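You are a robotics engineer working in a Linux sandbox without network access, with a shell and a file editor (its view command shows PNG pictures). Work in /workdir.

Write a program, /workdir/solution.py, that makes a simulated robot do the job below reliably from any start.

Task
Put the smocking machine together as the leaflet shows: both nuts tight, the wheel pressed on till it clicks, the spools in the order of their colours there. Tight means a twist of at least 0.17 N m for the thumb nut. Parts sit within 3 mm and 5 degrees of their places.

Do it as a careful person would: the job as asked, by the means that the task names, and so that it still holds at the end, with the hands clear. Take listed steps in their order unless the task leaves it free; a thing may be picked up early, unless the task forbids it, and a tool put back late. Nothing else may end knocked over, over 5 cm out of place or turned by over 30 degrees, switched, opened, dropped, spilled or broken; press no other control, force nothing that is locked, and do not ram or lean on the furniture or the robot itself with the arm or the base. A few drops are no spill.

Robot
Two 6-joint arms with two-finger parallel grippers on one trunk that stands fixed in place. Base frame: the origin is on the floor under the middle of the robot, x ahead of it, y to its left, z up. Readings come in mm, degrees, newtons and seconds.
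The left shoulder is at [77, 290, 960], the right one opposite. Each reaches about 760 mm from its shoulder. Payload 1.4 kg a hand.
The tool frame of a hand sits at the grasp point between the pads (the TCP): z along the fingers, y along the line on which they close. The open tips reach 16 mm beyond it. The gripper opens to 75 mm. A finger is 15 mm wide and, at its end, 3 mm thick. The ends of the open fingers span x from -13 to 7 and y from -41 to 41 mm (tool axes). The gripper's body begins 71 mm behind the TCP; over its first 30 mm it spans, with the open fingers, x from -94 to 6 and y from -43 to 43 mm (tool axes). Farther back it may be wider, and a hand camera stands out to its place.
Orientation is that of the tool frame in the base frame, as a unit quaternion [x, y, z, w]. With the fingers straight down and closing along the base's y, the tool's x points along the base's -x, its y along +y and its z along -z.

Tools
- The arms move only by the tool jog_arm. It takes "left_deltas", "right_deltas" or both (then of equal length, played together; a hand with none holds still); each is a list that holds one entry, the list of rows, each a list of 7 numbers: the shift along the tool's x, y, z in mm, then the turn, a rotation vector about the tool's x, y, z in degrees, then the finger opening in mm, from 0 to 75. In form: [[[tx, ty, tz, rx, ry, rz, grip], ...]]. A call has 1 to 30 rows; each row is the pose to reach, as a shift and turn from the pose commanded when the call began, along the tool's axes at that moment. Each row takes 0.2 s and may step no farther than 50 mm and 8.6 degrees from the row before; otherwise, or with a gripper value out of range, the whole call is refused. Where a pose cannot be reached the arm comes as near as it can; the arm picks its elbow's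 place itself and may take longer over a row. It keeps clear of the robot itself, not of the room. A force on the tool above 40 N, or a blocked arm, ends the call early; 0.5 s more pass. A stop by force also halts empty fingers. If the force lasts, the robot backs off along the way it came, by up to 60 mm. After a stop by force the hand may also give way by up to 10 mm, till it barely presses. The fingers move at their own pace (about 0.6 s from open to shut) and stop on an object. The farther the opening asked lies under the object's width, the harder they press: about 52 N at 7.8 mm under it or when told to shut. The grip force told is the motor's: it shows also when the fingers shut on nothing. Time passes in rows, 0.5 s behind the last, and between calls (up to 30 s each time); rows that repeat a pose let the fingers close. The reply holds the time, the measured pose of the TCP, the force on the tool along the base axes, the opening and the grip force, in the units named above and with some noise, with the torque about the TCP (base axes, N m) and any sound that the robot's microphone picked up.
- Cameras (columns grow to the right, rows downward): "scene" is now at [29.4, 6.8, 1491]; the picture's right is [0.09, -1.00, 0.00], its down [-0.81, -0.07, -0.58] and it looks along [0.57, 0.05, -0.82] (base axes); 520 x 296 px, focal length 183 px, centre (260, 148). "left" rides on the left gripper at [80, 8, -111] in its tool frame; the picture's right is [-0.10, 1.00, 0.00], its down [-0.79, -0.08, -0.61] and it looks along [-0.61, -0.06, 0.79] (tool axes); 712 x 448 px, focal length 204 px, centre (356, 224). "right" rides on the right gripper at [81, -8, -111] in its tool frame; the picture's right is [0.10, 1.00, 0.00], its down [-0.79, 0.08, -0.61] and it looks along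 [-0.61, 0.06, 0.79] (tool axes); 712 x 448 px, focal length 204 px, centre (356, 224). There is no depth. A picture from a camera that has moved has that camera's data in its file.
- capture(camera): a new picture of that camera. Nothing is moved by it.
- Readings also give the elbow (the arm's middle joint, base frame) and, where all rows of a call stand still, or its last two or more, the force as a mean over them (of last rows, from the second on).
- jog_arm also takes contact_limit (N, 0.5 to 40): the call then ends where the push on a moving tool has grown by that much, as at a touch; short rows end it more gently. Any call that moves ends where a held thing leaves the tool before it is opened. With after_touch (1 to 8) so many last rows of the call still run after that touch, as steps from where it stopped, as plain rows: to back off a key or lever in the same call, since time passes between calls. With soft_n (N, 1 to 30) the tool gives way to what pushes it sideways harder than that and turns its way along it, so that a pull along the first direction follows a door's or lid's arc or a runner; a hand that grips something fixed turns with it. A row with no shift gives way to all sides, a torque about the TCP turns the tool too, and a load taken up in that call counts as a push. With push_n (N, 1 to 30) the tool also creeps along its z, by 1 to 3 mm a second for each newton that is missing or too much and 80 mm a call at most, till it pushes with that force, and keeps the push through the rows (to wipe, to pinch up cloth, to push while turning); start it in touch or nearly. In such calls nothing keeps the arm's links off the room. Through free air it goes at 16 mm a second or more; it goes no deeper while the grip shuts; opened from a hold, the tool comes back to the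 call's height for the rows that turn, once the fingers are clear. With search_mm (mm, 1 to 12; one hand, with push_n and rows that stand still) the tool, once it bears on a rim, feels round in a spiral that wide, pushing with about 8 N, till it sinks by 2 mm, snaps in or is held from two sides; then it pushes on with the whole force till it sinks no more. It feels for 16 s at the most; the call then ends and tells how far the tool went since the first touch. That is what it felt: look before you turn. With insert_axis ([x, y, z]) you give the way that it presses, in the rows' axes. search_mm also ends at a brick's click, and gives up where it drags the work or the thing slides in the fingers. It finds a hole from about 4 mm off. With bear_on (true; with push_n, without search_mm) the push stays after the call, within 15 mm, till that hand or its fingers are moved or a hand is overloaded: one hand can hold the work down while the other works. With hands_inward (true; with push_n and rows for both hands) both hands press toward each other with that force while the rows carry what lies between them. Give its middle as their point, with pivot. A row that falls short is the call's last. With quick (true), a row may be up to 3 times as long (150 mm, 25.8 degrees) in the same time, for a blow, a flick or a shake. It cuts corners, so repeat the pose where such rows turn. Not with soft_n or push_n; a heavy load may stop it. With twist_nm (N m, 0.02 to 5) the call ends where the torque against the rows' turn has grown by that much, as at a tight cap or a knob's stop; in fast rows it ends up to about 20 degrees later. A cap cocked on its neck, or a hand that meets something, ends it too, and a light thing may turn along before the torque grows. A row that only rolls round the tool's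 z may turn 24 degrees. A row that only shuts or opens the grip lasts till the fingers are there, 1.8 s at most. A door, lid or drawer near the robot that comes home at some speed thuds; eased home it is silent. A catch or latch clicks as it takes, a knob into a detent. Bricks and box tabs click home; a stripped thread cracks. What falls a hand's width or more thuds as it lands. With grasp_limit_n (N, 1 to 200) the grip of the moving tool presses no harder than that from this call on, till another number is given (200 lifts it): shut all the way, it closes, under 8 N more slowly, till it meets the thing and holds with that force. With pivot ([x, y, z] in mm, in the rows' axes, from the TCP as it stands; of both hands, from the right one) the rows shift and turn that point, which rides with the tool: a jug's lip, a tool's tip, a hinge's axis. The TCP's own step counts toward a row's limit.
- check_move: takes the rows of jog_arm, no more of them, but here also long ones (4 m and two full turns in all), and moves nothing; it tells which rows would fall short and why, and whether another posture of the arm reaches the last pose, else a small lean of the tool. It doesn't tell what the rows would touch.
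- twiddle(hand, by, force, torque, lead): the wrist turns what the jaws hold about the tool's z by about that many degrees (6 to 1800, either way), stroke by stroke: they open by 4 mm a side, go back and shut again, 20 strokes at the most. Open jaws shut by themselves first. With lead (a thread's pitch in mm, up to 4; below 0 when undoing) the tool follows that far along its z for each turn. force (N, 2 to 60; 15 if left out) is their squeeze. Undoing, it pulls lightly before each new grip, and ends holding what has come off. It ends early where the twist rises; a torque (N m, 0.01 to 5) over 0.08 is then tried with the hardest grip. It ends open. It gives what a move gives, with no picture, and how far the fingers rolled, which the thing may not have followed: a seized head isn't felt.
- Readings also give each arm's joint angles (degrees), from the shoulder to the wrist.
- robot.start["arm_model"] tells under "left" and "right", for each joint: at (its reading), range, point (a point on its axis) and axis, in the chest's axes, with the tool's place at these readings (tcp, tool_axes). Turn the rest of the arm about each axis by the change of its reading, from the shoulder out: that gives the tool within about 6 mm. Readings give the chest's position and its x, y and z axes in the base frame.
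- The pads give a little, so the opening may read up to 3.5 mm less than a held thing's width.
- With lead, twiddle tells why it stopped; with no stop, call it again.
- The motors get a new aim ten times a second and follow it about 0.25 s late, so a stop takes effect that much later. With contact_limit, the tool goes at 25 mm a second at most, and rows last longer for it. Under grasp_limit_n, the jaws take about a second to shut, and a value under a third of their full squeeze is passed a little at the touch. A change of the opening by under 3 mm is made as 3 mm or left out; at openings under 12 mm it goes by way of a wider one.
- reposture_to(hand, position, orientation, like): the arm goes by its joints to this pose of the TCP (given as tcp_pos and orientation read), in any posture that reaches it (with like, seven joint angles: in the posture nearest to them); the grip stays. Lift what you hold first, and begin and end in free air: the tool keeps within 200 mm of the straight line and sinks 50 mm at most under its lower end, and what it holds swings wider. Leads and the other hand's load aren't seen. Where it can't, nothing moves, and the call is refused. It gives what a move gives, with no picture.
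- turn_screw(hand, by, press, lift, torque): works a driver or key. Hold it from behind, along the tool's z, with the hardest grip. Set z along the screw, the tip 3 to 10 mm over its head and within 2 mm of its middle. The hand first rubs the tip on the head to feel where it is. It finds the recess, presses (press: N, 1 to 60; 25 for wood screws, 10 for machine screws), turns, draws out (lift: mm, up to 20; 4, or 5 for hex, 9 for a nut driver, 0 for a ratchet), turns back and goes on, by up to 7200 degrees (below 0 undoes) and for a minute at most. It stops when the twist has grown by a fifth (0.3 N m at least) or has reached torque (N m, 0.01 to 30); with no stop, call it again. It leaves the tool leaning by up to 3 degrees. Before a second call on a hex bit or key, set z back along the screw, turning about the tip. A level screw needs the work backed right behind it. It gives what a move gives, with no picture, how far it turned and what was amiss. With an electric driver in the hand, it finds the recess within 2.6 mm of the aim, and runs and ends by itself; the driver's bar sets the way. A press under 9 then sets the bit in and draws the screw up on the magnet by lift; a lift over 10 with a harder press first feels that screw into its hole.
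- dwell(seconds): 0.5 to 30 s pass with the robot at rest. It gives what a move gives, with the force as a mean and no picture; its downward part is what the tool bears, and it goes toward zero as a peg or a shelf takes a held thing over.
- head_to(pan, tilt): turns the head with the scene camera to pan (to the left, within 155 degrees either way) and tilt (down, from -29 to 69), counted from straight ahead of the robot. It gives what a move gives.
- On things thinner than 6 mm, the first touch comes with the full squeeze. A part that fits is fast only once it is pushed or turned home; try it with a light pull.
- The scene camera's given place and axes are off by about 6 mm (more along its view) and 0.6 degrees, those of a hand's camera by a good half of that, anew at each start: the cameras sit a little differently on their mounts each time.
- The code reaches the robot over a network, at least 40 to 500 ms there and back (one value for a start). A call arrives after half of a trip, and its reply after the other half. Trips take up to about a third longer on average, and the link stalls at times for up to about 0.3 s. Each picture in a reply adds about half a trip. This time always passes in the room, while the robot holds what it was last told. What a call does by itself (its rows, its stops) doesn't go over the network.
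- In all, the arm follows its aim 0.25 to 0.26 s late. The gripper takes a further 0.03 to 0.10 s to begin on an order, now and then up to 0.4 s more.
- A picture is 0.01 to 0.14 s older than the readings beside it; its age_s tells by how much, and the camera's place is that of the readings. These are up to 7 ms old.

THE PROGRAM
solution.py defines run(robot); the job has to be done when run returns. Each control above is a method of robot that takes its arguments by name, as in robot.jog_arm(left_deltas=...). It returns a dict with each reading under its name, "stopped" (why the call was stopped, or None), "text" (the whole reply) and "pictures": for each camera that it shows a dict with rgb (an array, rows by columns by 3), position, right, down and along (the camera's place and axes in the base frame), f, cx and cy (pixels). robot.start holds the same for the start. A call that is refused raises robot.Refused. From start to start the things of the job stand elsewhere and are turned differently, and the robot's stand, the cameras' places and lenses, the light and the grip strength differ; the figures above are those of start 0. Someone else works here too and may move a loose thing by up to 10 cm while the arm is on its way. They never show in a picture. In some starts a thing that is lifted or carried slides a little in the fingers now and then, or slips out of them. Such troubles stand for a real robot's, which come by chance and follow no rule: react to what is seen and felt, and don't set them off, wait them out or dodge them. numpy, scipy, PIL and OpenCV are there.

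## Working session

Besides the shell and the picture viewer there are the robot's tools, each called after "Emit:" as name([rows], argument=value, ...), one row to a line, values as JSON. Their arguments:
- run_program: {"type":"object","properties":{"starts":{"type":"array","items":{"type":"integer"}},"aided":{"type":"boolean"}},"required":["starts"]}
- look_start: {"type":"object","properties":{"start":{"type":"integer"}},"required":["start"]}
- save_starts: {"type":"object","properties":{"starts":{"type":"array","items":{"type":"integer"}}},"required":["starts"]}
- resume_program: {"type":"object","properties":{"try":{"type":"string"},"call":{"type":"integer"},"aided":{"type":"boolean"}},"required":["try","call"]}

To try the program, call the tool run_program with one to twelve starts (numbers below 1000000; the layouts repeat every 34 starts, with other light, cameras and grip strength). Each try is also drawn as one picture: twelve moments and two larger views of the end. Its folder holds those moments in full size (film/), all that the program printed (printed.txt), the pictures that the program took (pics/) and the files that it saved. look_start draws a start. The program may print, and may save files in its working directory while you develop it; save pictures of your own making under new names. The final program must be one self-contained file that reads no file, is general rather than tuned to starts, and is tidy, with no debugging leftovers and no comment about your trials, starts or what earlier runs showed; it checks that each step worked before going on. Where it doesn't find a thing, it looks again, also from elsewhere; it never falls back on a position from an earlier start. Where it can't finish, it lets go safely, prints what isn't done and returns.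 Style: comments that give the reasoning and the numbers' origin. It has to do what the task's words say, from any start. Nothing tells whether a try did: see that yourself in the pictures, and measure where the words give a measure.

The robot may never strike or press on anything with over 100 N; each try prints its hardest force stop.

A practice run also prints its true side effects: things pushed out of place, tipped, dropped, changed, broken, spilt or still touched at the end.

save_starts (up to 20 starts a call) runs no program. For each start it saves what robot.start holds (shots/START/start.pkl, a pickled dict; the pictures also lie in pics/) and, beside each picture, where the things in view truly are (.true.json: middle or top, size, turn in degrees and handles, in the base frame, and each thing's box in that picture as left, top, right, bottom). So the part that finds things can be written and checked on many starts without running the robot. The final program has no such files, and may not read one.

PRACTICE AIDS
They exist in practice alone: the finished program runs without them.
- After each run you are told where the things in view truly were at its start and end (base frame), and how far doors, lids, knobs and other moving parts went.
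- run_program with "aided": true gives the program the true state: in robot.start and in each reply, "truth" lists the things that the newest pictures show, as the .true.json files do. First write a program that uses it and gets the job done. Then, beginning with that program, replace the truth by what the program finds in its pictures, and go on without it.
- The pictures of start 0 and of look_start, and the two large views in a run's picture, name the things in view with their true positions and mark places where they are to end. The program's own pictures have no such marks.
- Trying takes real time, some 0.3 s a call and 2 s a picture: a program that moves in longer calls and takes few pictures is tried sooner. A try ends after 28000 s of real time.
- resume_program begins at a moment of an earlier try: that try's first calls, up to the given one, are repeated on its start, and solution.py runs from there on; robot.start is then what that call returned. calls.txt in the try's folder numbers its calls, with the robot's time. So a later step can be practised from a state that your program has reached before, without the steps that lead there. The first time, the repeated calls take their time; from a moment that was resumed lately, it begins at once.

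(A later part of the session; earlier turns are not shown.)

```bash
cd /workdir && mkdir -p old && cp -r src old/src5 && wc -l src/*.py && cat src/a_geom.py src/b_joints.py src/c_shape.py
```

```text
    92 src/a_geom.py
    66 src/b_joints.py
   128 src/c_shape.py
   277 src/d_parts.py
   264 src/e_find.py
   217 src/e_view.py
    52 src/f_board.py
    67 src/f_hand.py
   309 src/g_arm.py
    46 src/h_leaflet.py
   154 src/i_plan.py
   143 src/j_carry.py
   141 src/k_seat.py
   118 src/l_nut.py
    61 src/m_wheel.py
   112 src/n_search.py
   266 src/o_job.py
  2513 total
import itertools

import cv2
import numpy as np
from scipy.spatial import ConvexHull
from scipy.spatial.transform import Rotation

# ----------------------------------------------------------------------------
# Poses: 4 x 4 matrices, millimetres and degrees
# ----------------------------------------------------------------------------

X, Y, Z = np.eye(3)


def unit(v):
    v = np.asarray(v, float)
    return v / np.maximum(np.linalg.norm(v, axis=-1, keepdims=True), 1e-12)


def norm(v):
    return float(np.linalg.norm(v))


def wrap(angle, period=360.0):
    return (angle + period / 2) % period - period / 2


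def rot(axis, degrees=1.0):
    """Rotation matrix of the rotation vector axis * degrees."""
    return cv2.Rodrigues(np.radians(np.asarray(axis, float) * degrees))[0]


def rotvec(R):
    return Rotation.from_matrix(R[:3, :3]).as_rotvec(degrees=True)


def pose(p=(0, 0, 0), R=None):
    T = np.eye(4)
    T[:3, 3] = p
    if R is not None:
        T[:3, :3] = R
    return T


def inv(T):
    return pose(-T[:3, :3].T @ T[:3, 3], T[:3, :3].T)


def apply(T, points):
    """The points moved by the pose T; an array of poses gives a set of points for each."""
    if T.ndim > 2:
        return np.asarray(points, float) @ T[..., :3, :3].swapaxes(-1, -2) + T[..., None, :3, 3]
    return np.asarray(points, float) @ T[:3, :3].T + T[:3, 3]


def nudge(T, step):
    """T shifted by step[:3] and turned about its own origin by step[3:], both in the outer axes."""
    return pose(T[:3, 3] + step[:3], rot(step[3:]) @ T[:3, :3])


def gap(T, ref):
    """The step that nudges ref to T."""
    return np.r_[T[:3, 3] - ref[:3, 3], rotvec(T[:3, :3] @ ref[:3, :3].T)]


def shifted(T, by):
    return pose(by) @ T


def turned(T, about, R):
    """T turned by R round the point `about`."""
    return pose(about + R @ (T[:3, 3] - about), R @ T[:3, :3])


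def heading(v):
    return float(np.degrees(np.arctan2(v[1], v[0])))


def angle_between(a, b):
    return float(np.degrees(np.arccos(np.clip(unit(a) @ unit(b), -1, 1))))


def swing(a, b):
    """The smallest rotation that takes direction a to direction b."""
    axis = np.cross(unit(a), unit(b))
    if norm(axis) < 1e-9:
        axis = np.cross(a, X if abs(unit(a)[0]) < 0.9 else Y)
    return rot(unit(axis), angle_between(a, b))


def trace(*words):  # DEV
    with open("trace.txt", "a") as f: print(*[np.array2string(w, precision=2, suppress_small=True, max_line_width=200) if isinstance(w, np.ndarray) else w for w in words], file=f)  # DEV
from a_geom import *
# ----------------------------------------------------------------------------
# Kinematics. Lengths and ranges are those of the robot's arm model; side is 1 for the left arm, -1 for the right
# ----------------------------------------------------------------------------

DOWN = np.diag([-1.0, 1.0, -1.0])  # the tool's axes with the fingers straight down
UPPER_ARM, FOREARM, WRIST, HAND = np.array([[0, 0, 264], [245, 0, 60], [0, 0, -74], [-44, 0, -166.3]])
SHOULDER_OUT = 20.0
# The elbow is straight at 14 degrees, and near that the arm loses its way; 38 costs only 11 mm of reach.
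JOINT_RANGE = np.array([[-148, 173], [-88, 118], [38, 175], [-88, 88], [2, 178], [-118, 118]], float)


def pointing(p, azimuth, tilt):
    """The tool at p, its fingers tilted from straight down toward the azimuth, closing along a level line."""
    return pose(p, rot(Z, azimuth) @ rot(Y, -tilt) @ DOWN)


def shoulder(side):
    return np.array([60.0, 300.0 * side, 960.0])


def chain(side, q):
    """The tool's pose at the joint angles q, and each joint's axis and a point on it."""
    a = rot(Z, -side * q[0])
    b = a @ rot(Y, q[1])
    c = b @ rot(Y, q[2] - 90)
    d = c @ rot(Y, q[3] - 90)
    e = d @ rot(X, side * (q[4] - 90))
    f = e @ rot(Z, side * q[5])
    points = np.cumsum([shoulder(side), a @ X * SHOULDER_OUT, b @ UPPER_ARM, c @ FOREARM, d @ WRIST, 0 * X], axis=0)
    axes = np.array([-side * Z, a @ Y, a @ Y, a @ Y, side * d @ X, side * e @ Z])
    return pose(points[-1] + f @ HAND, f @ DOWN), axes, points


def forward(side, q):
    return chain(side, q)[0]


def jacobian(side, q, offset=0.0):
    """Shift (mm) and turn (degrees) of the point at this offset from the TCP, for a degree of each joint."""
    T, axes, points = chain(side, q)
    return np.c_[np.radians(np.cross(axes, T[:3, 3] + offset - points)), axes].T


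def backward(side, T):
    """The joint angles for one tool pose or an array of them. Beyond reach, the elbow comes out straight."""
    f = T[..., :3, :3] @ DOWN
    wrist = T[..., :3, 3] - f @ HAND - shoulder(side)
    pan = np.arctan2(wrist[..., 1], wrist[..., 0])
    cos, sin = np.cos(pan)[..., None], np.sin(pan)[..., None]
    ahead, across = cos * f[..., 0, :] + sin * f[..., 1, :], cos * f[..., 1, :] - sin * f[..., 0, :]
    pitch = np.arctan2(ahead[..., 2], f[..., 2, 2])
    lean, roll = -np.arcsin(np.clip(across[..., 2], -1, 1)), np.arctan2(across[..., 0], across[..., 1])
    out = np.hypot(wrist[..., 0], wrist[..., 1]) - SHOULDER_OUT - WRIST[2] * np.sin(pitch)
    up = wrist[..., 2] - WRIST[2] * np.cos(pitch)
    upper, fore = norm(UPPER_ARM), norm(FOREARM)
    bend = np.arccos(np.clip((out ** 2 + up ** 2 - upper ** 2 - fore ** 2) / (2 * upper * fore), -1, 1))
    lift = np.arctan2(out, up) - np.arctan2(fore * np.sin(bend), upper + fore * np.cos(bend))
    elbow = bend + np.arctan2(FOREARM[2], FOREARM[0])
    q = [-side * pan, lift, elbow, pitch - lift - elbow + np.pi, np.pi / 2 + side * lean, side * roll]
    return np.degrees(np.stack(q, -1))


def spare(q):
    """Degrees left to the nearest end of a joint's range."""
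    return np.minimum(q - JOINT_RANGE[:, 0], JOINT_RANGE[:, 1] - q).min(-1)
from a_geom import *
# ----------------------------------------------------------------------------
# Shapes: the edges that a camera can see, and convex solids that hide them
# ----------------------------------------------------------------------------


class Solid:
    """A convex body, kept as its corners and its faces' planes."""

    def __init__(self, corners):
        self.corners = np.asarray(corners, float)
        self.planes = np.unique(ConvexHull(self.corners).equations.round(6), axis=0)
        self.middle = (self.corners.min(0) + self.corners.max(0)) / 2
        self.radius = np.linalg.norm(self.corners - self.middle, axis=1).max()

    def hides(self, points, eye):
        """Which points lie behind this body, seen from eye. It is thinned so as not to hide its own edges."""
        ray = eye - points
        t = np.clip(((self.middle - points) * ray).sum(1) / (ray * ray).sum(1), 0, 1)
        near = np.flatnonzero(((points + t[:, None] * ray - self.middle) ** 2).sum(1) < self.radius ** 2)
        hidden = np.zeros(len(points), bool)
        if len(near):
            height = points[near] @ self.planes[:, :3].T + self.planes[:, 3] + 0.12
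            rate = ray[near] @ self.planes[:, :3].T
            t = -height / np.where(np.abs(rate) < 1e-9, 1e-9, rate)
            enter = np.where(rate <= -1e-9, t, 0).max(1).clip(0, None)
            hidden[near] = enter < np.where(rate > -1e-9, t, 1).min(1).clip(None, 1)
        return hidden

    def cloud(self, pitch):
        """Points all over the surface, about `pitch` apart."""
        points = []
        for a, b, c in self.corners[ConvexHull(self.corners).simplices]:
            count = int(2 * max(norm(b - a), norm(c - a), norm(c - b)) / pitch) + 1
            u, v = np.array(np.triu_indices(count + 1))[..., None] / count
            points.append(a + v * (b - a) + u * (c - b))
        points = np.vstack([self.corners] + points)
        return points[np.unique(np.floor(points / pitch), axis=0, return_index=True)[1]]


def box_corners(lo, hi):
    return np.array(list(itertools.product(*zip(lo, hi))), float)


def circle(centre, axis, radius, count):
    """Points and tangents of a circle round a coordinate axis."""
    u, v = np.roll(axis, 1), np.roll(axis, 2)
    a = (np.arange(count)[:, None] + 0.5) * 2 * np.pi / count
    return centre + radius * (np.cos(a) * u + np.sin(a) * v), np.cos(a) * v - np.sin(a) * u


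class Shape:
    """A thing's edges as rows of: point, tangent, length, and a radius where the row is the axis of a round
    side, whose outline depends on the eye."""

    def __init__(self, pitch=1.0):
        self.pitch = pitch
        self.rows = np.zeros((0, 8))
        self.solids = []

    def line(self, a, b, radius=0.0):
        a, b = np.asarray(a, float), np.asarray(b, float)
        count = max(2, int(round(norm(b - a) / self.pitch)))
        t = (np.arange(count)[:, None] + 0.5) / count
        rest = np.tile(np.r_[unit(b - a), norm(b - a) / count, radius], (count, 1))
        self.rows = np.vstack([self.rows, np.hstack([a + t * (b - a), rest])])

    def loop(self, corners):
        for a, b in zip(corners, np.roll(corners, 1, axis=0)):
            self.line(a, b)

    def rectangle(self, x0, x1, y0, y1, z):
        self.loop([(x0, y0, z), (x1, y0, z), (x1, y1, z), (x0, y1, z)])

    def rim(self, centre, axis, radius):
        count = max(12, int(round(2 * np.pi * radius / self.pitch)))
        rest = np.tile([2 * np.pi * radius / count, 0], (count, 1))
        self.rows = np.vstack([self.rows, np.hstack([*circle(np.asarray(centre), axis, radius, count), rest])])

    def box(self, lo, hi, edges=True):
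        corners = box_corners(lo, hi)
        self.solids.append(Solid(corners))
        for a, b in itertools.combinations(corners, 2):
            if edges and np.count_nonzero(a - b) == 1:
                self.line(a, b)

    def prism(self, outline, y0, y1):
        """The edges of an outline in x and z, drawn out along y."""
        for y in (y0, y1):
            self.loop([(x, y, z) for x, z in outline])
        for x, z in outline:
            self.line((x, y0, z), (x, y1, z))

    def rod(self, centre, axis, radius, start, end, rims=(True, True)):
        ends = [np.asarray(centre) + axis * start, np.asarray(centre) + axis * end]
        self.solids.append(Solid(np.vstack([circle(e, axis, radius, 16)[0] for e in ends])))
        self.line(*ends, radius)
        self.line(*ends, -radius)
        for e, drawn in zip(ends, rims):
            if drawn:
                self.rim(e, axis, radius)

    def add(self, shape, T):
        rows = shape.rows
        self.rows = np.vstack([self.rows, np.c_[apply(T, rows[:, :3]), rows[:, 3:6] @ T[:3, :3].T, rows[:, 6:]]])
        self.solids += [Solid(apply(T, solid.corners)) for solid in shape.solids]

    def edges(self, eye):
        """Points, tangents and lengths of all edges for an eye in the shape's frame, hidden ones too."""
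        point, tangent, radius = self.rows[:, :3], self.rows[:, 3:6], self.rows[:, 7:]
        out = eye - point
        out -= tangent * (out * tangent).sum(1, keepdims=True)
        sine = np.clip(np.abs(radius) / np.maximum(np.linalg.norm(out, axis=1, keepdims=True), 1e-6), 0, 1)
        out = unit(out)
        point = point + radius * np.sqrt(1 - sine ** 2) * np.cross(tangent, out) + np.abs(radius) * sine * out
        return point, tangent, self.rows[:, 6]

    def hides(self, points, eye):
        hidden = np.zeros(len(points), bool)
        for solid in self.solids:
            hidden |= solid.hides(points, eye)
        return hidden

    def corners(self):
        return np.vstack([s.corners for s in self.solids])

    def cloud(self, pitch):
        return np.vstack([s.cloud(pitch) for s in self.solids])
```

```bash
cd /workdir && cat src/d_parts.py
```

```text
from c_shape import *
# ----------------------------------------------------------------------------
# The kit, as measured in close pictures. All places are in the board's frame: its origin is under the middle of
# the machine's base, x runs away from the robot, y to the left, and z is the height over the floor
# ----------------------------------------------------------------------------

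TABLE, MAT, BASE = 740.0, 749.1, 765.0  # heights of the three surfaces
BOARD = np.array([[-190.0, -400.0], [130.0, 400.0]])
SLOT_X, SLOT_Y = 25.0, 85.0  # middles of the base's two slots
PIN_X, PIN_Y, PIN_TOP = -47.0, (80.0, 40.0, 0.0, -40.0, -80.0), 787.0  # the spools' pins, from the left
CHEEK_FOOT = 753.0  # height of a seated cheek's bottom
CHEEK_HEIGHT, CHEEK_SLOT, STUD_X, STUD_TOP = 67.0, 28.0, 16.5, 84.5  # in the cheek's own frame
JOURNAL, SHOULDER = 6.0, 99.0  # a roller's bearing radius, and where the drive roller steps down for the wheel
LYING = rot(X, 90)  # lays a round part's axis (its z) along -y


def slot(shape, x, y, top):
    """A slot for a cheek."""
    shape.rectangle(x - 25.5, x + 25.5, y - 6.4, y + 6.4, top)
    shape.box((x - 25.5, y - 6.4, top - 1), (x + 25.5, y + 6.4, top - 0.5), edges=False)


def board_shape():
    s = Shape(2.5)
    s.box((*BOARD[0], TABLE), (*BOARD[1], MAT), edges=False)
    s.rectangle(-185.1, 124.9, -395.1, 395.1, MAT)
    s.box((10, 180, MAT), (90, 320, 760.9))  # the cheeks' rack
    s.box((-155, -340, MAT), (-95.2, -300, 758.9))  # the wheel's stand
    for side in (1, -1):
        slot(s, 50, 250 + side * 35, 760.9)
        s.box((-13.5, side * 83 - 255, MAT), (83.5, side * 83 - 245, 767))  # the rollers' cradle
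    s.pitch = 1.0
    for y in PIN_Y:
        s.rod((-130, 200 + 1.25 * y, 0), Z, 1.9, MAT, 761.2, (False, True))  # pegs for spare spools
    return s


def base_shape():
    s = Shape(2.5)
    s.box((-70, -100, MAT), (70, 100, BASE))
    for side in (1, -1):
        slot(s, SLOT_X, side * SLOT_Y, BASE)
    s.pitch = 1.0
    for y in PIN_Y:
        s.rod((PIN_X, y, 0), Z, 2.4, BASE, PIN_TOP, (False, True))
    return s


def leaflet_shape():
    """The leaflet on its easel. The origin is under the middle of its lower edge, at the table's height."""
    s = Shape(4.0)
    s.loop(on_leaflet([(-210, 0), (210, 0), (210, 300), (-210, 300)]))
    s.pitch = 1.5
    s.line(*on_leaflet([(-76, 33), (-6, 11.5)]))  # the base in the drawing of the finished machine
    s.line(*on_leaflet([(-6, 11.5), (15, 29.5)]))
    s.solids.append(Solid(np.vstack([on_leaflet([(-210, 300), (210, 300), (-210, 0), (210, 0)]), box_corners((0, -210, 0), (193, 210, 1))])))
    return s


def on_leaflet(places):
    """Points of the leaflet, given in mm to the right and up from the middle of its lower edge. It leans by 30 degrees."""
    return np.asarray(places, float) @ [-Y, rot(Y, 30) @ Z] + Z * 5.4


def cheek_shape():
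    s, top, low = Shape(), CHEEK_HEIGHT - 0.2, CHEEK_SLOT - 0.2
    s.prism([(-24.8, 0), (24.8, 0), (24.8, top), (6.4, top), (6.4, low), (-6.4, low), (-6.4, top), (-24.8, top)], -5.9, 5.9)
    for x0, x1, z in ((-24.8, -6.4, top), (6.4, 24.8, top), (-24.8, 24.8, low)):
        s.box((x0, -5.9, 0), (x1, 5.9, z), edges=False)
    s.rod((STUD_X, 0, 0), Z, 2.9, top, STUD_TOP)
    s.rod((-STUD_X, 0, 0), Z, 2.65, top, 74.7)
    return s


def roller_shape(drive):
    s = Shape(1.5)
    s.rod(0 * Z, Z, 12.65, -73, 73)
    s.rod(0 * Z, Z, 5.9, -94, -73, (True, False))
    s.rod(0 * Z, Z, 5.9, 73, SHOULDER if drive else 94, (False, True))
    if drive:
        s.rod(0 * Z, Z, 3.8, SHOULDER, 112.3, (False, True))
    return s


def block_shape():
    s = Shape(0.7)
    s.box((-10.9, 7, -7), (10.9, 9.4, 7))
    s.box((-10.9, -9.4, -7), (10.9, -7, 7))
    s.box((-5.8, -7, -7), (5.8, 7, 7))
    return s


def strap_shape():
    s = Shape(0.7)
    s.box((-24.85, -7.2, -4.35), (24.85, 7.2, 4.35))
    for x, z in itertools.product((STUD_X, -STUD_X), (4.35, -4.35)):
        s.rim((x, 0, z), Z, 3.5)
    return s


def nut_shape():
    s = Shape(0.7)
    s.rod(0 * Z, Z, 12.3, -1.8, 6.7)
    s.rod(0 * Z, Z, 6.0, -6.7, -1.8, (True, False))
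    for z in (6.7, -6.7):
        s.rim(z * Z, Z, 3.5)
    return s


def wheel_shape():
    s = Shape()
    s.rod(0 * Z, Z, 21.9, -7.6, 7.6)
    s.rim(-7.9 * Z, Z, 4.2)
    return s


def spool_shape():
    s = Shape(0.7)
    s.rod(0 * Z, Z, 11.1, -14.3, 14.3, (False, False))
    for z in (15, -15):
        s.rod(0 * Z, Z, 11.8, *sorted((z, z * 14.3 / 15)))
        s.rim(z * Z, Z, 3.5)
    return s


class Kind:
    """A sort of part.
    grips: closing axis, point between the pads, width, how far the tips may reach past that point (best first), cost;
    rests: the axes that point up when it lies still, the usual one first;
    flips: the axes about which half a turn leaves it the same, as any turn about z does for a round part;
    weight in N."""

    def __init__(self, name, shape, grips, rests, flips=(), round_part=False, weight=0.2):
        self.name, self.shape, self.round, self.weight = name, shape, round_part, weight
        self.rests = [swing(up, Z) for up in rests]
        self.flips = [np.eye(3)] + [rot(axis, 180) for axis in flips]
        spins = [rot(Z, a) for a in range(0, 360, 10)] if round_part else [np.eye(3)]
        self.alike = np.array([pose(R=flip @ spin) for flip in self.flips for spin in spins])
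        self.corners, self.cloud = shape.corners(), shape.cloud(3.0)
        grasps = []  # the tool's pose in the part's frame, coming from all round each closing axis
        for axis, point, width, depths, cost in grips:
            for y, angle, depth in itertools.product((axis, -axis), range(0, 360, 5), depths):
                z = rot(axis, angle) @ np.roll(axis, 1)
                T = pose(point, np.c_[np.cross(y, z), y, z]) @ pose(Z * depth - TIP_MIDDLE)
                grasps.append((T, width, cost + 0.25 * abs(depths[0] - depth)))
        self.grasps, self.widths, self.costs = map(np.array, zip(*grasps))
        Kind.known[name] = self  # DEV

    known = {}  # DEV
    def __reduce__(self): return (kind_named, (self.name,))  # DEV

    def resting(self, R, x, y, level):
        """Its pose when it is turned by R and its lowest point is at that level."""
        return pose((x, y, level - (self.corners @ R[2]).min()), R)

    def upright(self, T):
        """Whether at the pose T it lies the usual way up."""
        return ((T @ self.alike)[:, 2, :3] @ self.rests[0][2]).max() > 0.99


def kind_named(name): return Kind.known[name]  # DEV
TIP_MIDDLE = np.array([1.75, 0, 16])  # the middle of the fingers' end edge, in the tool frame
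CHEEK = Kind("cheek", cheek_shape(), [(Y, (-14, 0, 52), 12.0, (10,), 0), (X, (0, 0, 55), 49.6, (6, 3, 0), 4)],
             (Z, Y, -Y, X, -X), weight=0.8)
DRIVE_ROLLER = Kind("drive roller", roller_shape(True), [(X, (0, 0, 0), 25.3, (9, 6, 4), 0)], (X,), (), True, 3.0)
TOP_ROLLER = Kind("top roller", roller_shape(False), [(X, (0, 0, 0), 25.3, (9, 6, 4), 0)], (X,), (X,), True, 3.0)
# Blocks and straps go in right beside a roller's end, whose crest the fingers pass best if they hold them off the middle.
BLOCK = Kind("bearing block", block_shape(), [(Y, (0, 0, 0), 19.0, (3, 1, -1, -2, -3), 0), (Y, (5, 0, 0), 19.0, (2, 0, -1, -2), 0.5),
                                              (X, (0, 0, 0), 21.8, (3, 1, -1), 4), (Z, (0, 0, 0), 14.0, (3, 1, -1), 4)], (Z, X, Y), (X, Y, Z))
STRAP = Kind("top strap", strap_shape(), [(Y, (0, 0, 0), 14.5, (2, 0), 0), (Y, (15, 0, 0), 14.5, (2, 1, 0, -1), 0.5),
                                          (X, (0, 0, 0), 49.7, (2, 0, -1), 4), (Z, (0, 0, 0), 8.7, (3, 1), 4)], (Z, Y), (X, Y, Z))
NUT = Kind("thumb nut", nut_shape(), [(X, (0, 0, 2.5), 24.6, (5, 3, 1), 0), (Z, (0, 0, 0), 13.4, (3, 1), 4)], (Z, X, -Z), (), True)
WHEEL = Kind("hand wheel", wheel_shape(), [(X, (0, 0, 0), 44.0, (5, 3, 1), 0)], (X, Z, -Z), (), True, 0.3)
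SPOOL = Kind("spool", spool_shape(), [(X, (0, 0, 0), 23.0, (4, 1, -2), 0)], (Z, X), (X,), True)
PARTS = {CHEEK: 2, DRIVE_ROLLER: 1, BLOCK: 2, TOP_ROLLER: 1, STRAP: 2, NUT: 2, WHEEL: 1, SPOOL: 5}
# How a part sits in the board's rack, cradle or stand. Whether it is there is for the pictures to tell.
HOLDERS = [(CHEEK, pose((50, 215, 751))), (CHEEK, pose((50, 285, 751))), (DRIVE_ROLLER, pose((0, -250, 766.8), LYING)),
           (TOP_ROLLER, pose((70, -250, 766.8), LYING)), (WHEEL, pose((-123.5, -320, 772.7), LYING))]


class Thing:
    """One part and where it is believed to be; if it is lost, where it was seen last, or None."""

    def __init__(self, kind):
        self.kind, self.T, self.colour = kind, None, None
        self.lost, self.held, self.fitted, self.leaning = True, False, False, False

    @property
    def body(self):
        return self.kind.shape, self.T


class Relief:
    """The height of whatever stands on the table, on a grid of 1 mm. The hands come from above, so a pose that
    clears this can also be reached straight down."""

    LOW, SIZE = np.array([-620.0, -850.0]), np.array([980, 1800])

    def __init__(self, bodies, under=None):
        self.heights = np.full(self.SIZE, TABLE, np.float32) if under is None else under.heights.copy()
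        self.widened = {}
        for shape, T in bodies:
            for solid in shape.solids:
                cells = self.cells(apply(T, solid.corners))
                (i0, j0), (i1, j1) = cells.min(0), cells.max(0) + 1
                x, y = np.ogrid[i0:i1, j0:j1]
                top, bottom = np.inf, -np.inf
                for *normal, offset in solid.planes @ inv(T):
                    level = -(normal[0] * (x + self.LOW[0]) + normal[1] * (y + self.LOW[1]) + offset)
                    if normal[2] > -1e-5:
                        top = np.minimum(top, level / max(normal[2], 1e-5))
                    else:
                        bottom = np.maximum(bottom, level / normal[2])
                patch = self.heights[i0:i1, j0:j1]
                patch[:] = np.where(top >= bottom, np.maximum(patch, top), patch)

    def cells(self, points):
        return np.round(points[..., :2] - self.LOW).astype(int).clip(0, self.SIZE - 1)

    def height(self, points, margin):
        """The height of the highest thing within `margin` mm of each point."""
        if margin not in self.widened:
            disc = cv2.getStructuringElement(cv2.MORPH_ELLIPSE, (2 * margin + 1,) * 2)
            self.widened[margin] = cv2.dilate(self.heights, disc)
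        cells = self.cells(points)
        return self.widened[margin][cells[..., 0], cells[..., 1]]

    def clearance(self, points, margin):
        return (points[..., 2] - self.height(points, margin)).min(-1)


class World:
    """The board, the machine's base on it, the parts, and where the robot stands (site: its frame in the board's)."""

    def __init__(self, site):
        self.site = site
        self.board, self.base = (board_shape(), np.eye(4)), (base_shape(), np.eye(4))
        self.things, self.scenery = [Thing(kind) for kind, count in PARTS.items() for _ in range(count)], []
        beam, cloths = Shape(), Shape()
        beam.box((-100, -420, TABLE), (125, 420, 900), edges=False)  # it carries the arms
        cloths.box((-230, 660, TABLE), (320, 940, 850), edges=False)  # heaps at the table's left end
        self.ground = Relief([self.board, (beam, site), (cloths, np.eye(4))])

    def machine(self):
        return [self.base] + [t.body for t in self.things if t.fitted and not t.held]

    def move_base(self, T):
        """The base lies loose on the mat, and takes along what is fitted to it."""
        for thing in self.things:
            if thing.fitted:
                thing.T = T @ inv(self.base[1]) @ thing.T
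        self.base = self.base[0], T

    def lost(self):
        return [t for t in self.things if t.lost]

    def loose(self):
        return [t for t in self.things if not (t.fitted or t.held or t.lost)]

    def bodies(self, but=None):
        """All that stands still."""
        return [self.board, self.base] + self.scenery + [t.body for t in self.things if not (t.held or t.lost or t is but)]

    def relief(self, but=None):
        return Relief(self.bodies(but)[1:], self.ground)

    def floors(self):
        """The broad boxes of the board and the base, on which a part can lie: (solid, pose), the lowest first."""
        return [(s, T) for shape, T in (self.board, self.base) for s in shape.solids if np.ptp(s.corners, axis=0)[:2].min() > 45]

    def level(self, points):
        """The height of the floor under each point."""
        level = np.full(np.shape(points)[:-1], TABLE)
        for solid, T in self.floors():
            over = (np.abs(apply(inv(T), points) - solid.middle)[..., :2] < np.ptp(solid.corners, axis=0)[:2] / 2).all(-1)
            level[over] = solid.corners[:, 2].max()
        return level
```

```bash
cd /workdir && cat src/e_view.py src/f_board.py src/f_hand.py
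```

```text
from d_parts import *
# ----------------------------------------------------------------------------
# Pictures, and fitting shapes to their edges
# ----------------------------------------------------------------------------

DIRECTIONS = 12  # bins of edge direction in the maps for coarse searches


def sample(image, uv):
    uv = uv.astype(np.float32)
    return cv2.remap(image, uv[..., 0], uv[..., 1], cv2.INTER_LINEAR, borderMode=cv2.BORDER_REPLICATE)


class View:
    """A picture, its camera's pose (axes: right, down, along) and the (shape, pose) pairs that ride with it."""

    def __init__(self, picture):
        self.rgb = np.asarray(picture["rgb"], np.uint8)
        axes = np.array([picture["right"], picture["down"], picture["along"]], float).T
        self.told = pose(picture["position"], Rotation.from_matrix(axes).as_matrix())
        self.T = self.told.copy()
        self.f = float(picture["f"])
        self.centre = np.array([picture["cx"], picture["cy"]]) - 0.5  # pixel indices count from a pixel's middle
        self.size = np.array(self.rgb.shape[1::-1])
        self.riders = []
        # Brightness and two colour differences, the latter weighted up since shading hardly changes them.
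        # A lens blurs light, not grey values, so edges are located with the camera's gamma undone. The
        # logarithm makes contrasts count alike in light and shade; the 25 keeps the grain of black areas down.
        rgb = self.rgb.astype(np.float32)
        mix = np.float32([[0.3, 1.2, 0.5], [0.5, -1.2, 0.5], [0.2, 0, -1.0]])
        self.light = cv2.GaussianBlur(110 * (rgb / 110) ** 1.8, (0, 0), 0.6) @ mix
        self.tone = np.log(cv2.GaussianBlur(rgb, (0, 0), 0.6) + 25) @ mix
        self.maps = {}

    def project(self, points, T=None):
        """Pixels and depths of points in the base frame, for the camera at T."""
        local = apply(inv(self.T if T is None else T), points)
        return self.centre + self.f * local[..., :2] / np.maximum(local[..., 2:], 1e-3), local[..., 2]

    def rays(self, uv):
        uv = (np.asarray(uv, float) - self.centre) / self.f
        return unit(np.concatenate([uv, np.ones_like(uv[..., :1])], -1) @ self.T[:3, :3].T)

    def on_level(self, uv, z):
        ray = self.rays(uv)
        return self.T[:3, 3] + ray * (z - self.T[2, 3]) / np.minimum(ray[..., 2:], -1e-3)

    def inside(self, uv, border=3):
        return ((uv >= border) & (uv <= self.size - 1 - border)).all(-1)

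    def hidden(self, points, things):
        """Which points are behind the things, or behind what rides with the camera."""
        hidden = np.zeros(len(points), bool)
        for shape, T in list(things) + [(s, self.T @ T) for s, T in self.riders]:
            rest = np.flatnonzero(~hidden)
            back = inv(T)
            hidden[rest] = shape.hides(apply(back, points[rest]), apply(back, self.T[:3, 3]))
        return hidden

    def edges(self, things, others=()):
        """The visible edge points of things (base frame), their tangents, and their lengths in pixels."""
        parts = []
        for shape, T in things:
            point, tangent, length = shape.edges(apply(inv(T), self.T[:3, 3]))
            parts.append(np.c_[apply(T, point), tangent @ T[:3, :3].T, length])
        rows = np.vstack(parts)
        uv, depth = self.project(rows[:, :3])
        pixels = np.linalg.norm(self.project(rows[:, :3] + rows[:, 3:6] * rows[:, 6:])[0] - uv, axis=1)
        # About one point for every 1.5 pixels of edge is all that the picture can tell apart.
        keep = (depth > 20) & self.inside(uv) & (np.diff(np.floor(np.cumsum(pixels.clip(0, 1.5)) / 1.5), prepend=0) > 0)
        rows, pixels = rows[keep], pixels[keep].clip(1.5, 4)
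        keep = ~self.hidden(rows[:, :3], list(things) + list(others))
        return rows[keep, :3], rows[keep, 3:6], pixels[keep]

    def normals(self, points, tangents):
        uv = self.project(points)[0]
        along = unit(self.project(points + tangents * 0.1)[0] - uv)
        return uv, np.stack([-along[..., 1], along[..., 0]], -1)

    def peaks(self, uv, normal, reach):
        """The picture's steps along each normal: offsets to a fraction of a pixel, and strengths from 0 to 1."""
        offsets = np.arange(-reach - 1, reach + 1.01, 0.5)
        line = uv[:, None] + normal[:, None] * offsets[:, None]
        along = normal[:, None, ::-1] * [1, -1]
        profile = sum(sample(self.light, line + along * k) for k in (-1, 0, 1)) / 3
        step = np.linalg.norm(profile[:, 2:] - profile[:, :-2], axis=2)
        left, mid, right = step[:, :-2], step[:, 1:-1], step[:, 2:]
        top = (mid > left) & (mid >= right)
        offset = offsets[2:-2] + 0.25 * top * (right - left) / np.maximum(2 * mid - left - right, 1e-6)
        contrast = mid / (profile[:, 2:-2, 0] + 10)
        return offset, top * contrast ** 2 / (contrast ** 2 + 0.09 ** 2)

    def edge_maps(self, blur):
        """For each direction, how near a pixel is to an edge that runs so, less what chance gives there."""
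        if blur not in self.maps:
            gx, gy = (cv2.Sobel(self.tone, cv2.CV_32F, *d, scale=1 / 8) for d in ((1, 0), (0, 1)))
            xx, xy, yy = (gx * gx).sum(2), (gx * gy).sum(2), (gy * gy).sum(2)
            across = 0.5 * np.arctan2(2 * xy, xx - yy)
            power = xx + yy
            strength = power / (power + 0.03 ** 2 + 1.5 * cv2.GaussianBlur(power, (0, 0), 2))
            maps = []
            for k in range(DIRECTIONS):
                m = strength * np.maximum(np.cos(2 * (across - k * np.pi / DIRECTIONS)), 0) ** 3
                m = cv2.GaussianBlur(m.astype(np.float32), (0, 0), blur) * np.sqrt(1 + blur ** 2)
                maps.append(m - 0.7 * cv2.GaussianBlur(m, (0, 0), 3 * blur + 2))
            self.maps[blur] = np.array(maps, np.float32)
        return self.maps[blur]

    def match(self, points, tangents, weights, blur):
        """Coarse scores of many sets of edge points (last two axes: point, xyz) at once."""
        uv, normal = self.normals(points, tangents)
        k = np.round(np.arctan2(normal[..., 1], normal[..., 0]) * DIRECTIONS / np.pi).astype(int) % DIRECTIONS
        at = np.round(uv).clip(0, self.size - 1).astype(int)
        return (self.edge_maps(blur)[k, at[..., 1], at[..., 0]] * self.inside(uv)) @ weights


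def edge_equations(view, points, tangents, weights, origin, spread):
    """Normal equations for a small move (mm, and degrees about origin) that lays the points on the picture's
    edges, looked for within about `spread` pixels; and the length of edge that is found already."""
    if len(points) == 0:
        return np.zeros((6, 6)), np.zeros(6), 0.0
    uv, normal = view.normals(points, tangents)
    offset, strength = view.peaks(uv, normal, np.ceil(2.5 * spread))
    fit = strength * np.exp(-0.5 * (offset / spread) ** 2)
    best = fit.argmax(1)[:, None]
    miss, fit = np.take_along_axis(offset, best, 1)[:, 0], np.take_along_axis(fit, best, 1)[:, 0]
    depth = view.project(points)[1][:, None]
    slope = np.c_[view.f * normal, -(normal * (uv - view.centre)).sum(1)] / depth @ view.T[:3, :3].T
    J = np.c_[slope, np.radians(np.cross(points - origin, slope))]
    # Errors along an edge go together over some 8 pixels, and are about half the spread.
    w = fit * weights / 8 / (0.5 * spread) ** 2
    return J.T @ (J * w[:, None]), J.T @ (w * miss), float(fit @ weights)


def belief(shift, turn, R=None):
    """The information matrix of a pose known to these deviations (mm, degrees) along the axes R."""
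    axes = np.kron(np.eye(2), np.eye(3) if R is None else R[:3, :3])
    return axes @ np.diag(np.r_[np.ones(3) * shift, np.ones(3) * turn] ** -2.0) @ axes.T


class Fit:
    """A fitted pose, its information matrix, and how many of the pixels of edge in view were found."""

    def __init__(self, T, information, found, visible):
        self.T, self.information, self.found, self.visible = T, information, found, visible
        self.share = found / max(visible, 1.0)


def fit_thing(views, shape, start, prior, information, others=(), spreads=(3, 2, 1.4, 1, 0.8)):
    """The pose of shape that agrees best with the views and with the prior pose."""
    T = start
    for spread in spreads:
        seen = [(v, *v.edges([(shape, T)], others)) for v in views]
        back = inv(T)
        for _ in range(3):
            move = T @ back
            H, g, found = information.copy(), information @ gap(prior, T), 0.0
            for view, points, tangents, weights in seen:
                h, b, f = edge_equations(view, apply(move, points), tangents @ move[:3, :3].T, weights, T[:3, 3], spread)
                H, g, found = H + h, g + b, found + f
            T = nudge(T, np.linalg.solve(H, g))
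    return Fit(T, H, found, sum(s[3].sum() for s in seen))


def best_fit(fits):
    """The best of several fits of one thing. The first is the likeliest, so another must beat it by a tenth."""
    worth = np.array([fit.found - fit.visible / 3 for fit in fits])
    worth[0] += 0.1 * abs(worth[0])
    return fits[worth.argmax()]


def fit_camera(sights, start, prior, information, others=(), spreads=(4, 2.5, 1.5, 1, 0.8)):
    """The camera pose that agrees best with the prior pose and with sights: (view, things in it) from one place."""
    T = start
    for spread in spreads:
        for view, _ in sights:
            view.T = T
        seen = [(view, *view.edges(things, others)) for view, things in sights]
        for _ in range(3):
            H, g, found = information.copy(), information @ gap(prior, T), 0.0
            for view, points, tangents, weights in seen:
                view.T = T
                h, b, f = edge_equations(view, points, tangents, weights, T[:3, 3], spread)
                H, g, found = H + h, g - b, found + f
            T = nudge(T, np.linalg.solve(H, g))
    return Fit(T, H, found, sum(s[3].sum() for s in seen))


def distinct(scores, places, apart, count):
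    """Indices of the best scores whose places are at least `apart` from each other."""
    scores, chosen = np.array(scores, float), []
    while len(chosen) < count and np.isfinite(scores.max()):
        chosen.append(int(scores.argmax()))
        scores[np.linalg.norm(places - places[chosen[-1]], axis=1) < apart] = -np.inf
    return chosen


def locate_camera(view, things, prior, information, others=()):
    """Like fit_camera, for a prior of any width: turning the camera makes up for most of any error of its pose,
    so turns are tried first, out to three deviations."""
    view.T = prior
    points, tangents, weights = view.edges(things, others)
    if len(points) == 0:
        return Fit(prior, information, 0.0, 0.0)
    eye = prior[:3, 3]
    variance = np.diag(np.linalg.inv(information))
    doubt = np.sqrt(variance[3:].max() + variance[:3].max() * np.degrees(1 / np.median(np.linalg.norm(points - eye, axis=1))) ** 2)
    if doubt < 0.6:
        return fit_camera([(view, things)], prior, prior, information, others, (3, 2, 1.4, 1, 0.8))
    steps = np.arange(-12, 13.0)
    turns = np.array([w for w in itertools.product(steps, repeat=3) if norm(w) <= min(3 * doubt, 12)])
    some = slice(None, None, len(points) // 300 + 1)
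    batches = np.array_split(Rotation.from_rotvec(turns, degrees=True).as_matrix(), len(turns) // 200 + 1)
    scores = np.concatenate([view.match((points[some] - eye) @ R + eye, tangents[some] @ R, weights[some], 3) for R in batches])
    fits = [fit_camera([(view, things)], nudge(prior, np.r_[0, 0, 0, turns[k]]), prior, information, others, (7, 5, 3, 2, 1.4, 1, 0.8))
            for k in distinct(scores, turns, 2.5, 4)]
    return max(fits, key=lambda fit: fit.found)
from e_find import *
# ----------------------------------------------------------------------------
# Finding the board, and the machine's base on it
# ----------------------------------------------------------------------------


def find_board(view):
    """The board's pose in the robot's base frame from a scene picture, or None. The machine's green base is the
    greenest patch of that size at table height in front of the robot; the edges then give the exact place."""
    x, y = np.meshgrid(np.arange(200, 850, 4.0), np.arange(-600, 600, 4.0), indexing="ij")
    uv = view.project(np.stack([x, y, np.full_like(x, BASE)], -1))[0]
    green = np.clip(-sample(view.tone, uv)[..., 1], 0, 0.3) * view.inside(uv)
    inner, outer = cv2.blur(green, (50, 35)), cv2.blur(green, (70, 55))
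    best = np.unravel_index((1.5 * inner - outer).argmax(), x.shape)
    guess, board = pose((x[best], y[best], 0)), board_shape()
    board.add(base_shape(), np.eye(4))
    information = belief((25, 25, 0.1), (0.01, 0.01, 10))
    fits = [fit_thing([view], board, guess @ pose(R=rot(Z, yaw)), guess, information, spreads=(3, 2, 1.4, 1)) for yaw in (0, -7, 7, -14, 14)]
    fit = max(fits, key=lambda f: f.found)
    trace("board", fit.T[:3, 3], rotvec(fit.T), "%.2f" % fit.share)  # DEV
    return fit.T if fit.share > 0.3 else None


def follow_base(view, world, others):
    """Measures the base, with all that is fitted to it, in a located view, for the work may push it about; if it is
    not near its last place, looks for it within 12 cm. Returns whether it is seen well."""
    shape, T = Shape(), world.base[1]
    for part, at in world.machine():
        shape.add(part, inv(T) @ at)

    def fit_from(start):
        return fit_thing([view], shape, start, start, belief((3, 3, 0.01), (0.001, 0.001, 2)), others, (4, 2.5, 1.5, 1, 0.8))

    near = sharpness(view, apply(T, box_corners((-50, -80, BASE), (50, 80, BASE)))).max() > 0.75
    others = others + [world.board]
    fit = fit_from(T)
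    if near and fit.visible > 350 and fit.share < 0.5:
        points, tangents, lengths = shape.edges(apply(inv(T), view.T[:3, 3]))
        some = np.flatnonzero(~shape.hides(points, apply(inv(T), view.T[:3, 3])))
        some = some[::len(some) // 300 + 1]
        steps = np.array(list(itertools.product(range(-120, 121, 5), range(-120, 121, 5), [0], [0], [0], range(-24, 25, 4))), float)
        poses = np.array([nudge(T, step) for step in steps])
        scores = np.concatenate([view.match(apply(P, points[some]), tangents[some] @ P[:, :3, :3].swapaxes(1, 2), lengths[some], 3)
                                 for P in np.array_split(poses, 40)])
        fit = best_fit([fit] + [fit_from(poses[k]) for k in distinct(scores, steps, 9, 5)])
    step = gap(fit.T, T)
    seen = fit.found > 250 and fit.share > 0.5
    if near: trace("  base %.2f %d" % (fit.share, fit.found), step[[0, 1, 5]], gap(fit.T, np.eye(4))[[0, 1, 5]])  # DEV
    moved = norm(step * [1, 1, 0, 0, 0, 1.7])  # about what its corners have gone; under 0.6 mm is scatter
    if near and seen and moved > 0.6:
        world.move_base(fit.T)
    return seen and (near or moved < 2)
from f_board import *
from b_joints import *
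# ----------------------------------------------------------------------------
# The hand's own shape, in the tool frame, as one hand's camera shows the other hand
# ----------------------------------------------------------------------------

FULL_OPENING = 75.0
TIP, TIP_FRONT, TIP_REAR = 16.0, 7.5, -4.0
# A finger is a wedge. For each level z: its front and rear edge (x), and its inner and outer face (y, from the pad).
FINGER = [(TIP, TIP_FRONT, TIP_REAR, 0, 2.5), (-14, 8, -35, 0.5, 7), (-36, 8.5, -62, 2, 16), (-52, 9, -90, 2.5, 22),
          (-70, 9, -90, 2.5, 22)]
# The two outlines of a finger that its own camera sees against the table.
FINGER_OUTLINES = [[(7.78, 1.89, 14.13), (8.03, 6.86, -14.26), (8.35, 12.25, -28), (8.67, 21.7, -51.6)],
                   [(-2.83, -0.12, 15), (-17.12, -0.04, 0), (-34.77, 1.15, -20)], [(-2.83, 0.3, 16.13), (-2.83, 1.5, 16.13)]]


def finger_solids(opening, sides=(1, -1), fatter=0.0):
    return [Solid([(x, side * (opening / 2 + y), z + fatter) for z, front, rear, inner, outer in levels
                   for x in (front + fatter, rear - fatter) for y in (inner - fatter, outer + fatter)])
            for side in sides for levels in zip(FINGER, FINGER[1:])]


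def body_solids():
    return [Solid(box_corners((-94, -50, -85), (8, 50, -60))), Solid(box_corners((-76, -32, -200), (-12, 32, -85)))]


def hand_screen(opening):
    """What the hand hides from its camera, with a rim for the picture's blur."""
    shape = Shape()
    shape.solids = finger_solids(opening, fatter=0.7) + body_solids()
    return shape


def finger_outlines(opening):
    shape = Shape()
    for side, outline in itertools.product((1, -1), FINGER_OUTLINES):
        corners = (np.array(outline) + Y * opening / 2) * [1, side, 1]
        for a, b in zip(corners, corners[1:]):
            shape.line(a, b)
    return shape


class HandCloud:
    """Points on the hand for clearance checks: dense on the fingertips, which work within a millimetre or two
    of other things, and sparse on the rest, which keeps well away."""

    def __init__(self):
        tip, *root = finger_solids(0, (1,))
        housing = apply(pose((80, 0, -110), rot(Y, -37.5)), box_corners((-23, -32, -26), (23, 32, 2)))
        strut = box_corners((-12, -16, -130), (75, 16, -118))
        rest = body_solids() + [Solid(housing), Solid(strut)]
        self.fine = tip.cloud(2.5), np.vstack([s.cloud(7.0) for s in root]), np.vstack([s.cloud(12.0) for s in rest])
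        self.rough = tip.corners, np.vstack([s.corners for s in root]), np.vstack([s.corners for s in rest])

    def points(self, opening, rough=False):
        tip, root, rest = self.rough if rough else self.fine
        return [np.vstack([p + Y * opening / 2, (p + Y * opening / 2) * [1, -1, 1]]) for p in (tip, root)] + [rest]

    def clearance(self, relief, T, opening, rough=False, wider=0):
        """Spare height of the hand at one pose or many; 0 is the least that is worked with. A rough check takes
        the corners only: quick, and right wherever it finds no room."""
        margins = ((1, 1.0), (3, 3.0), (8, 6.0))  # sideways and below: for the tips, the fingers' roots, the rest
        return np.min([relief.clearance(apply(T, points), beside + wider) - below
                       for points, (beside, below) in zip(self.points(opening, rough), margins)], axis=0)


HAND_CLOUD = HandCloud()
```

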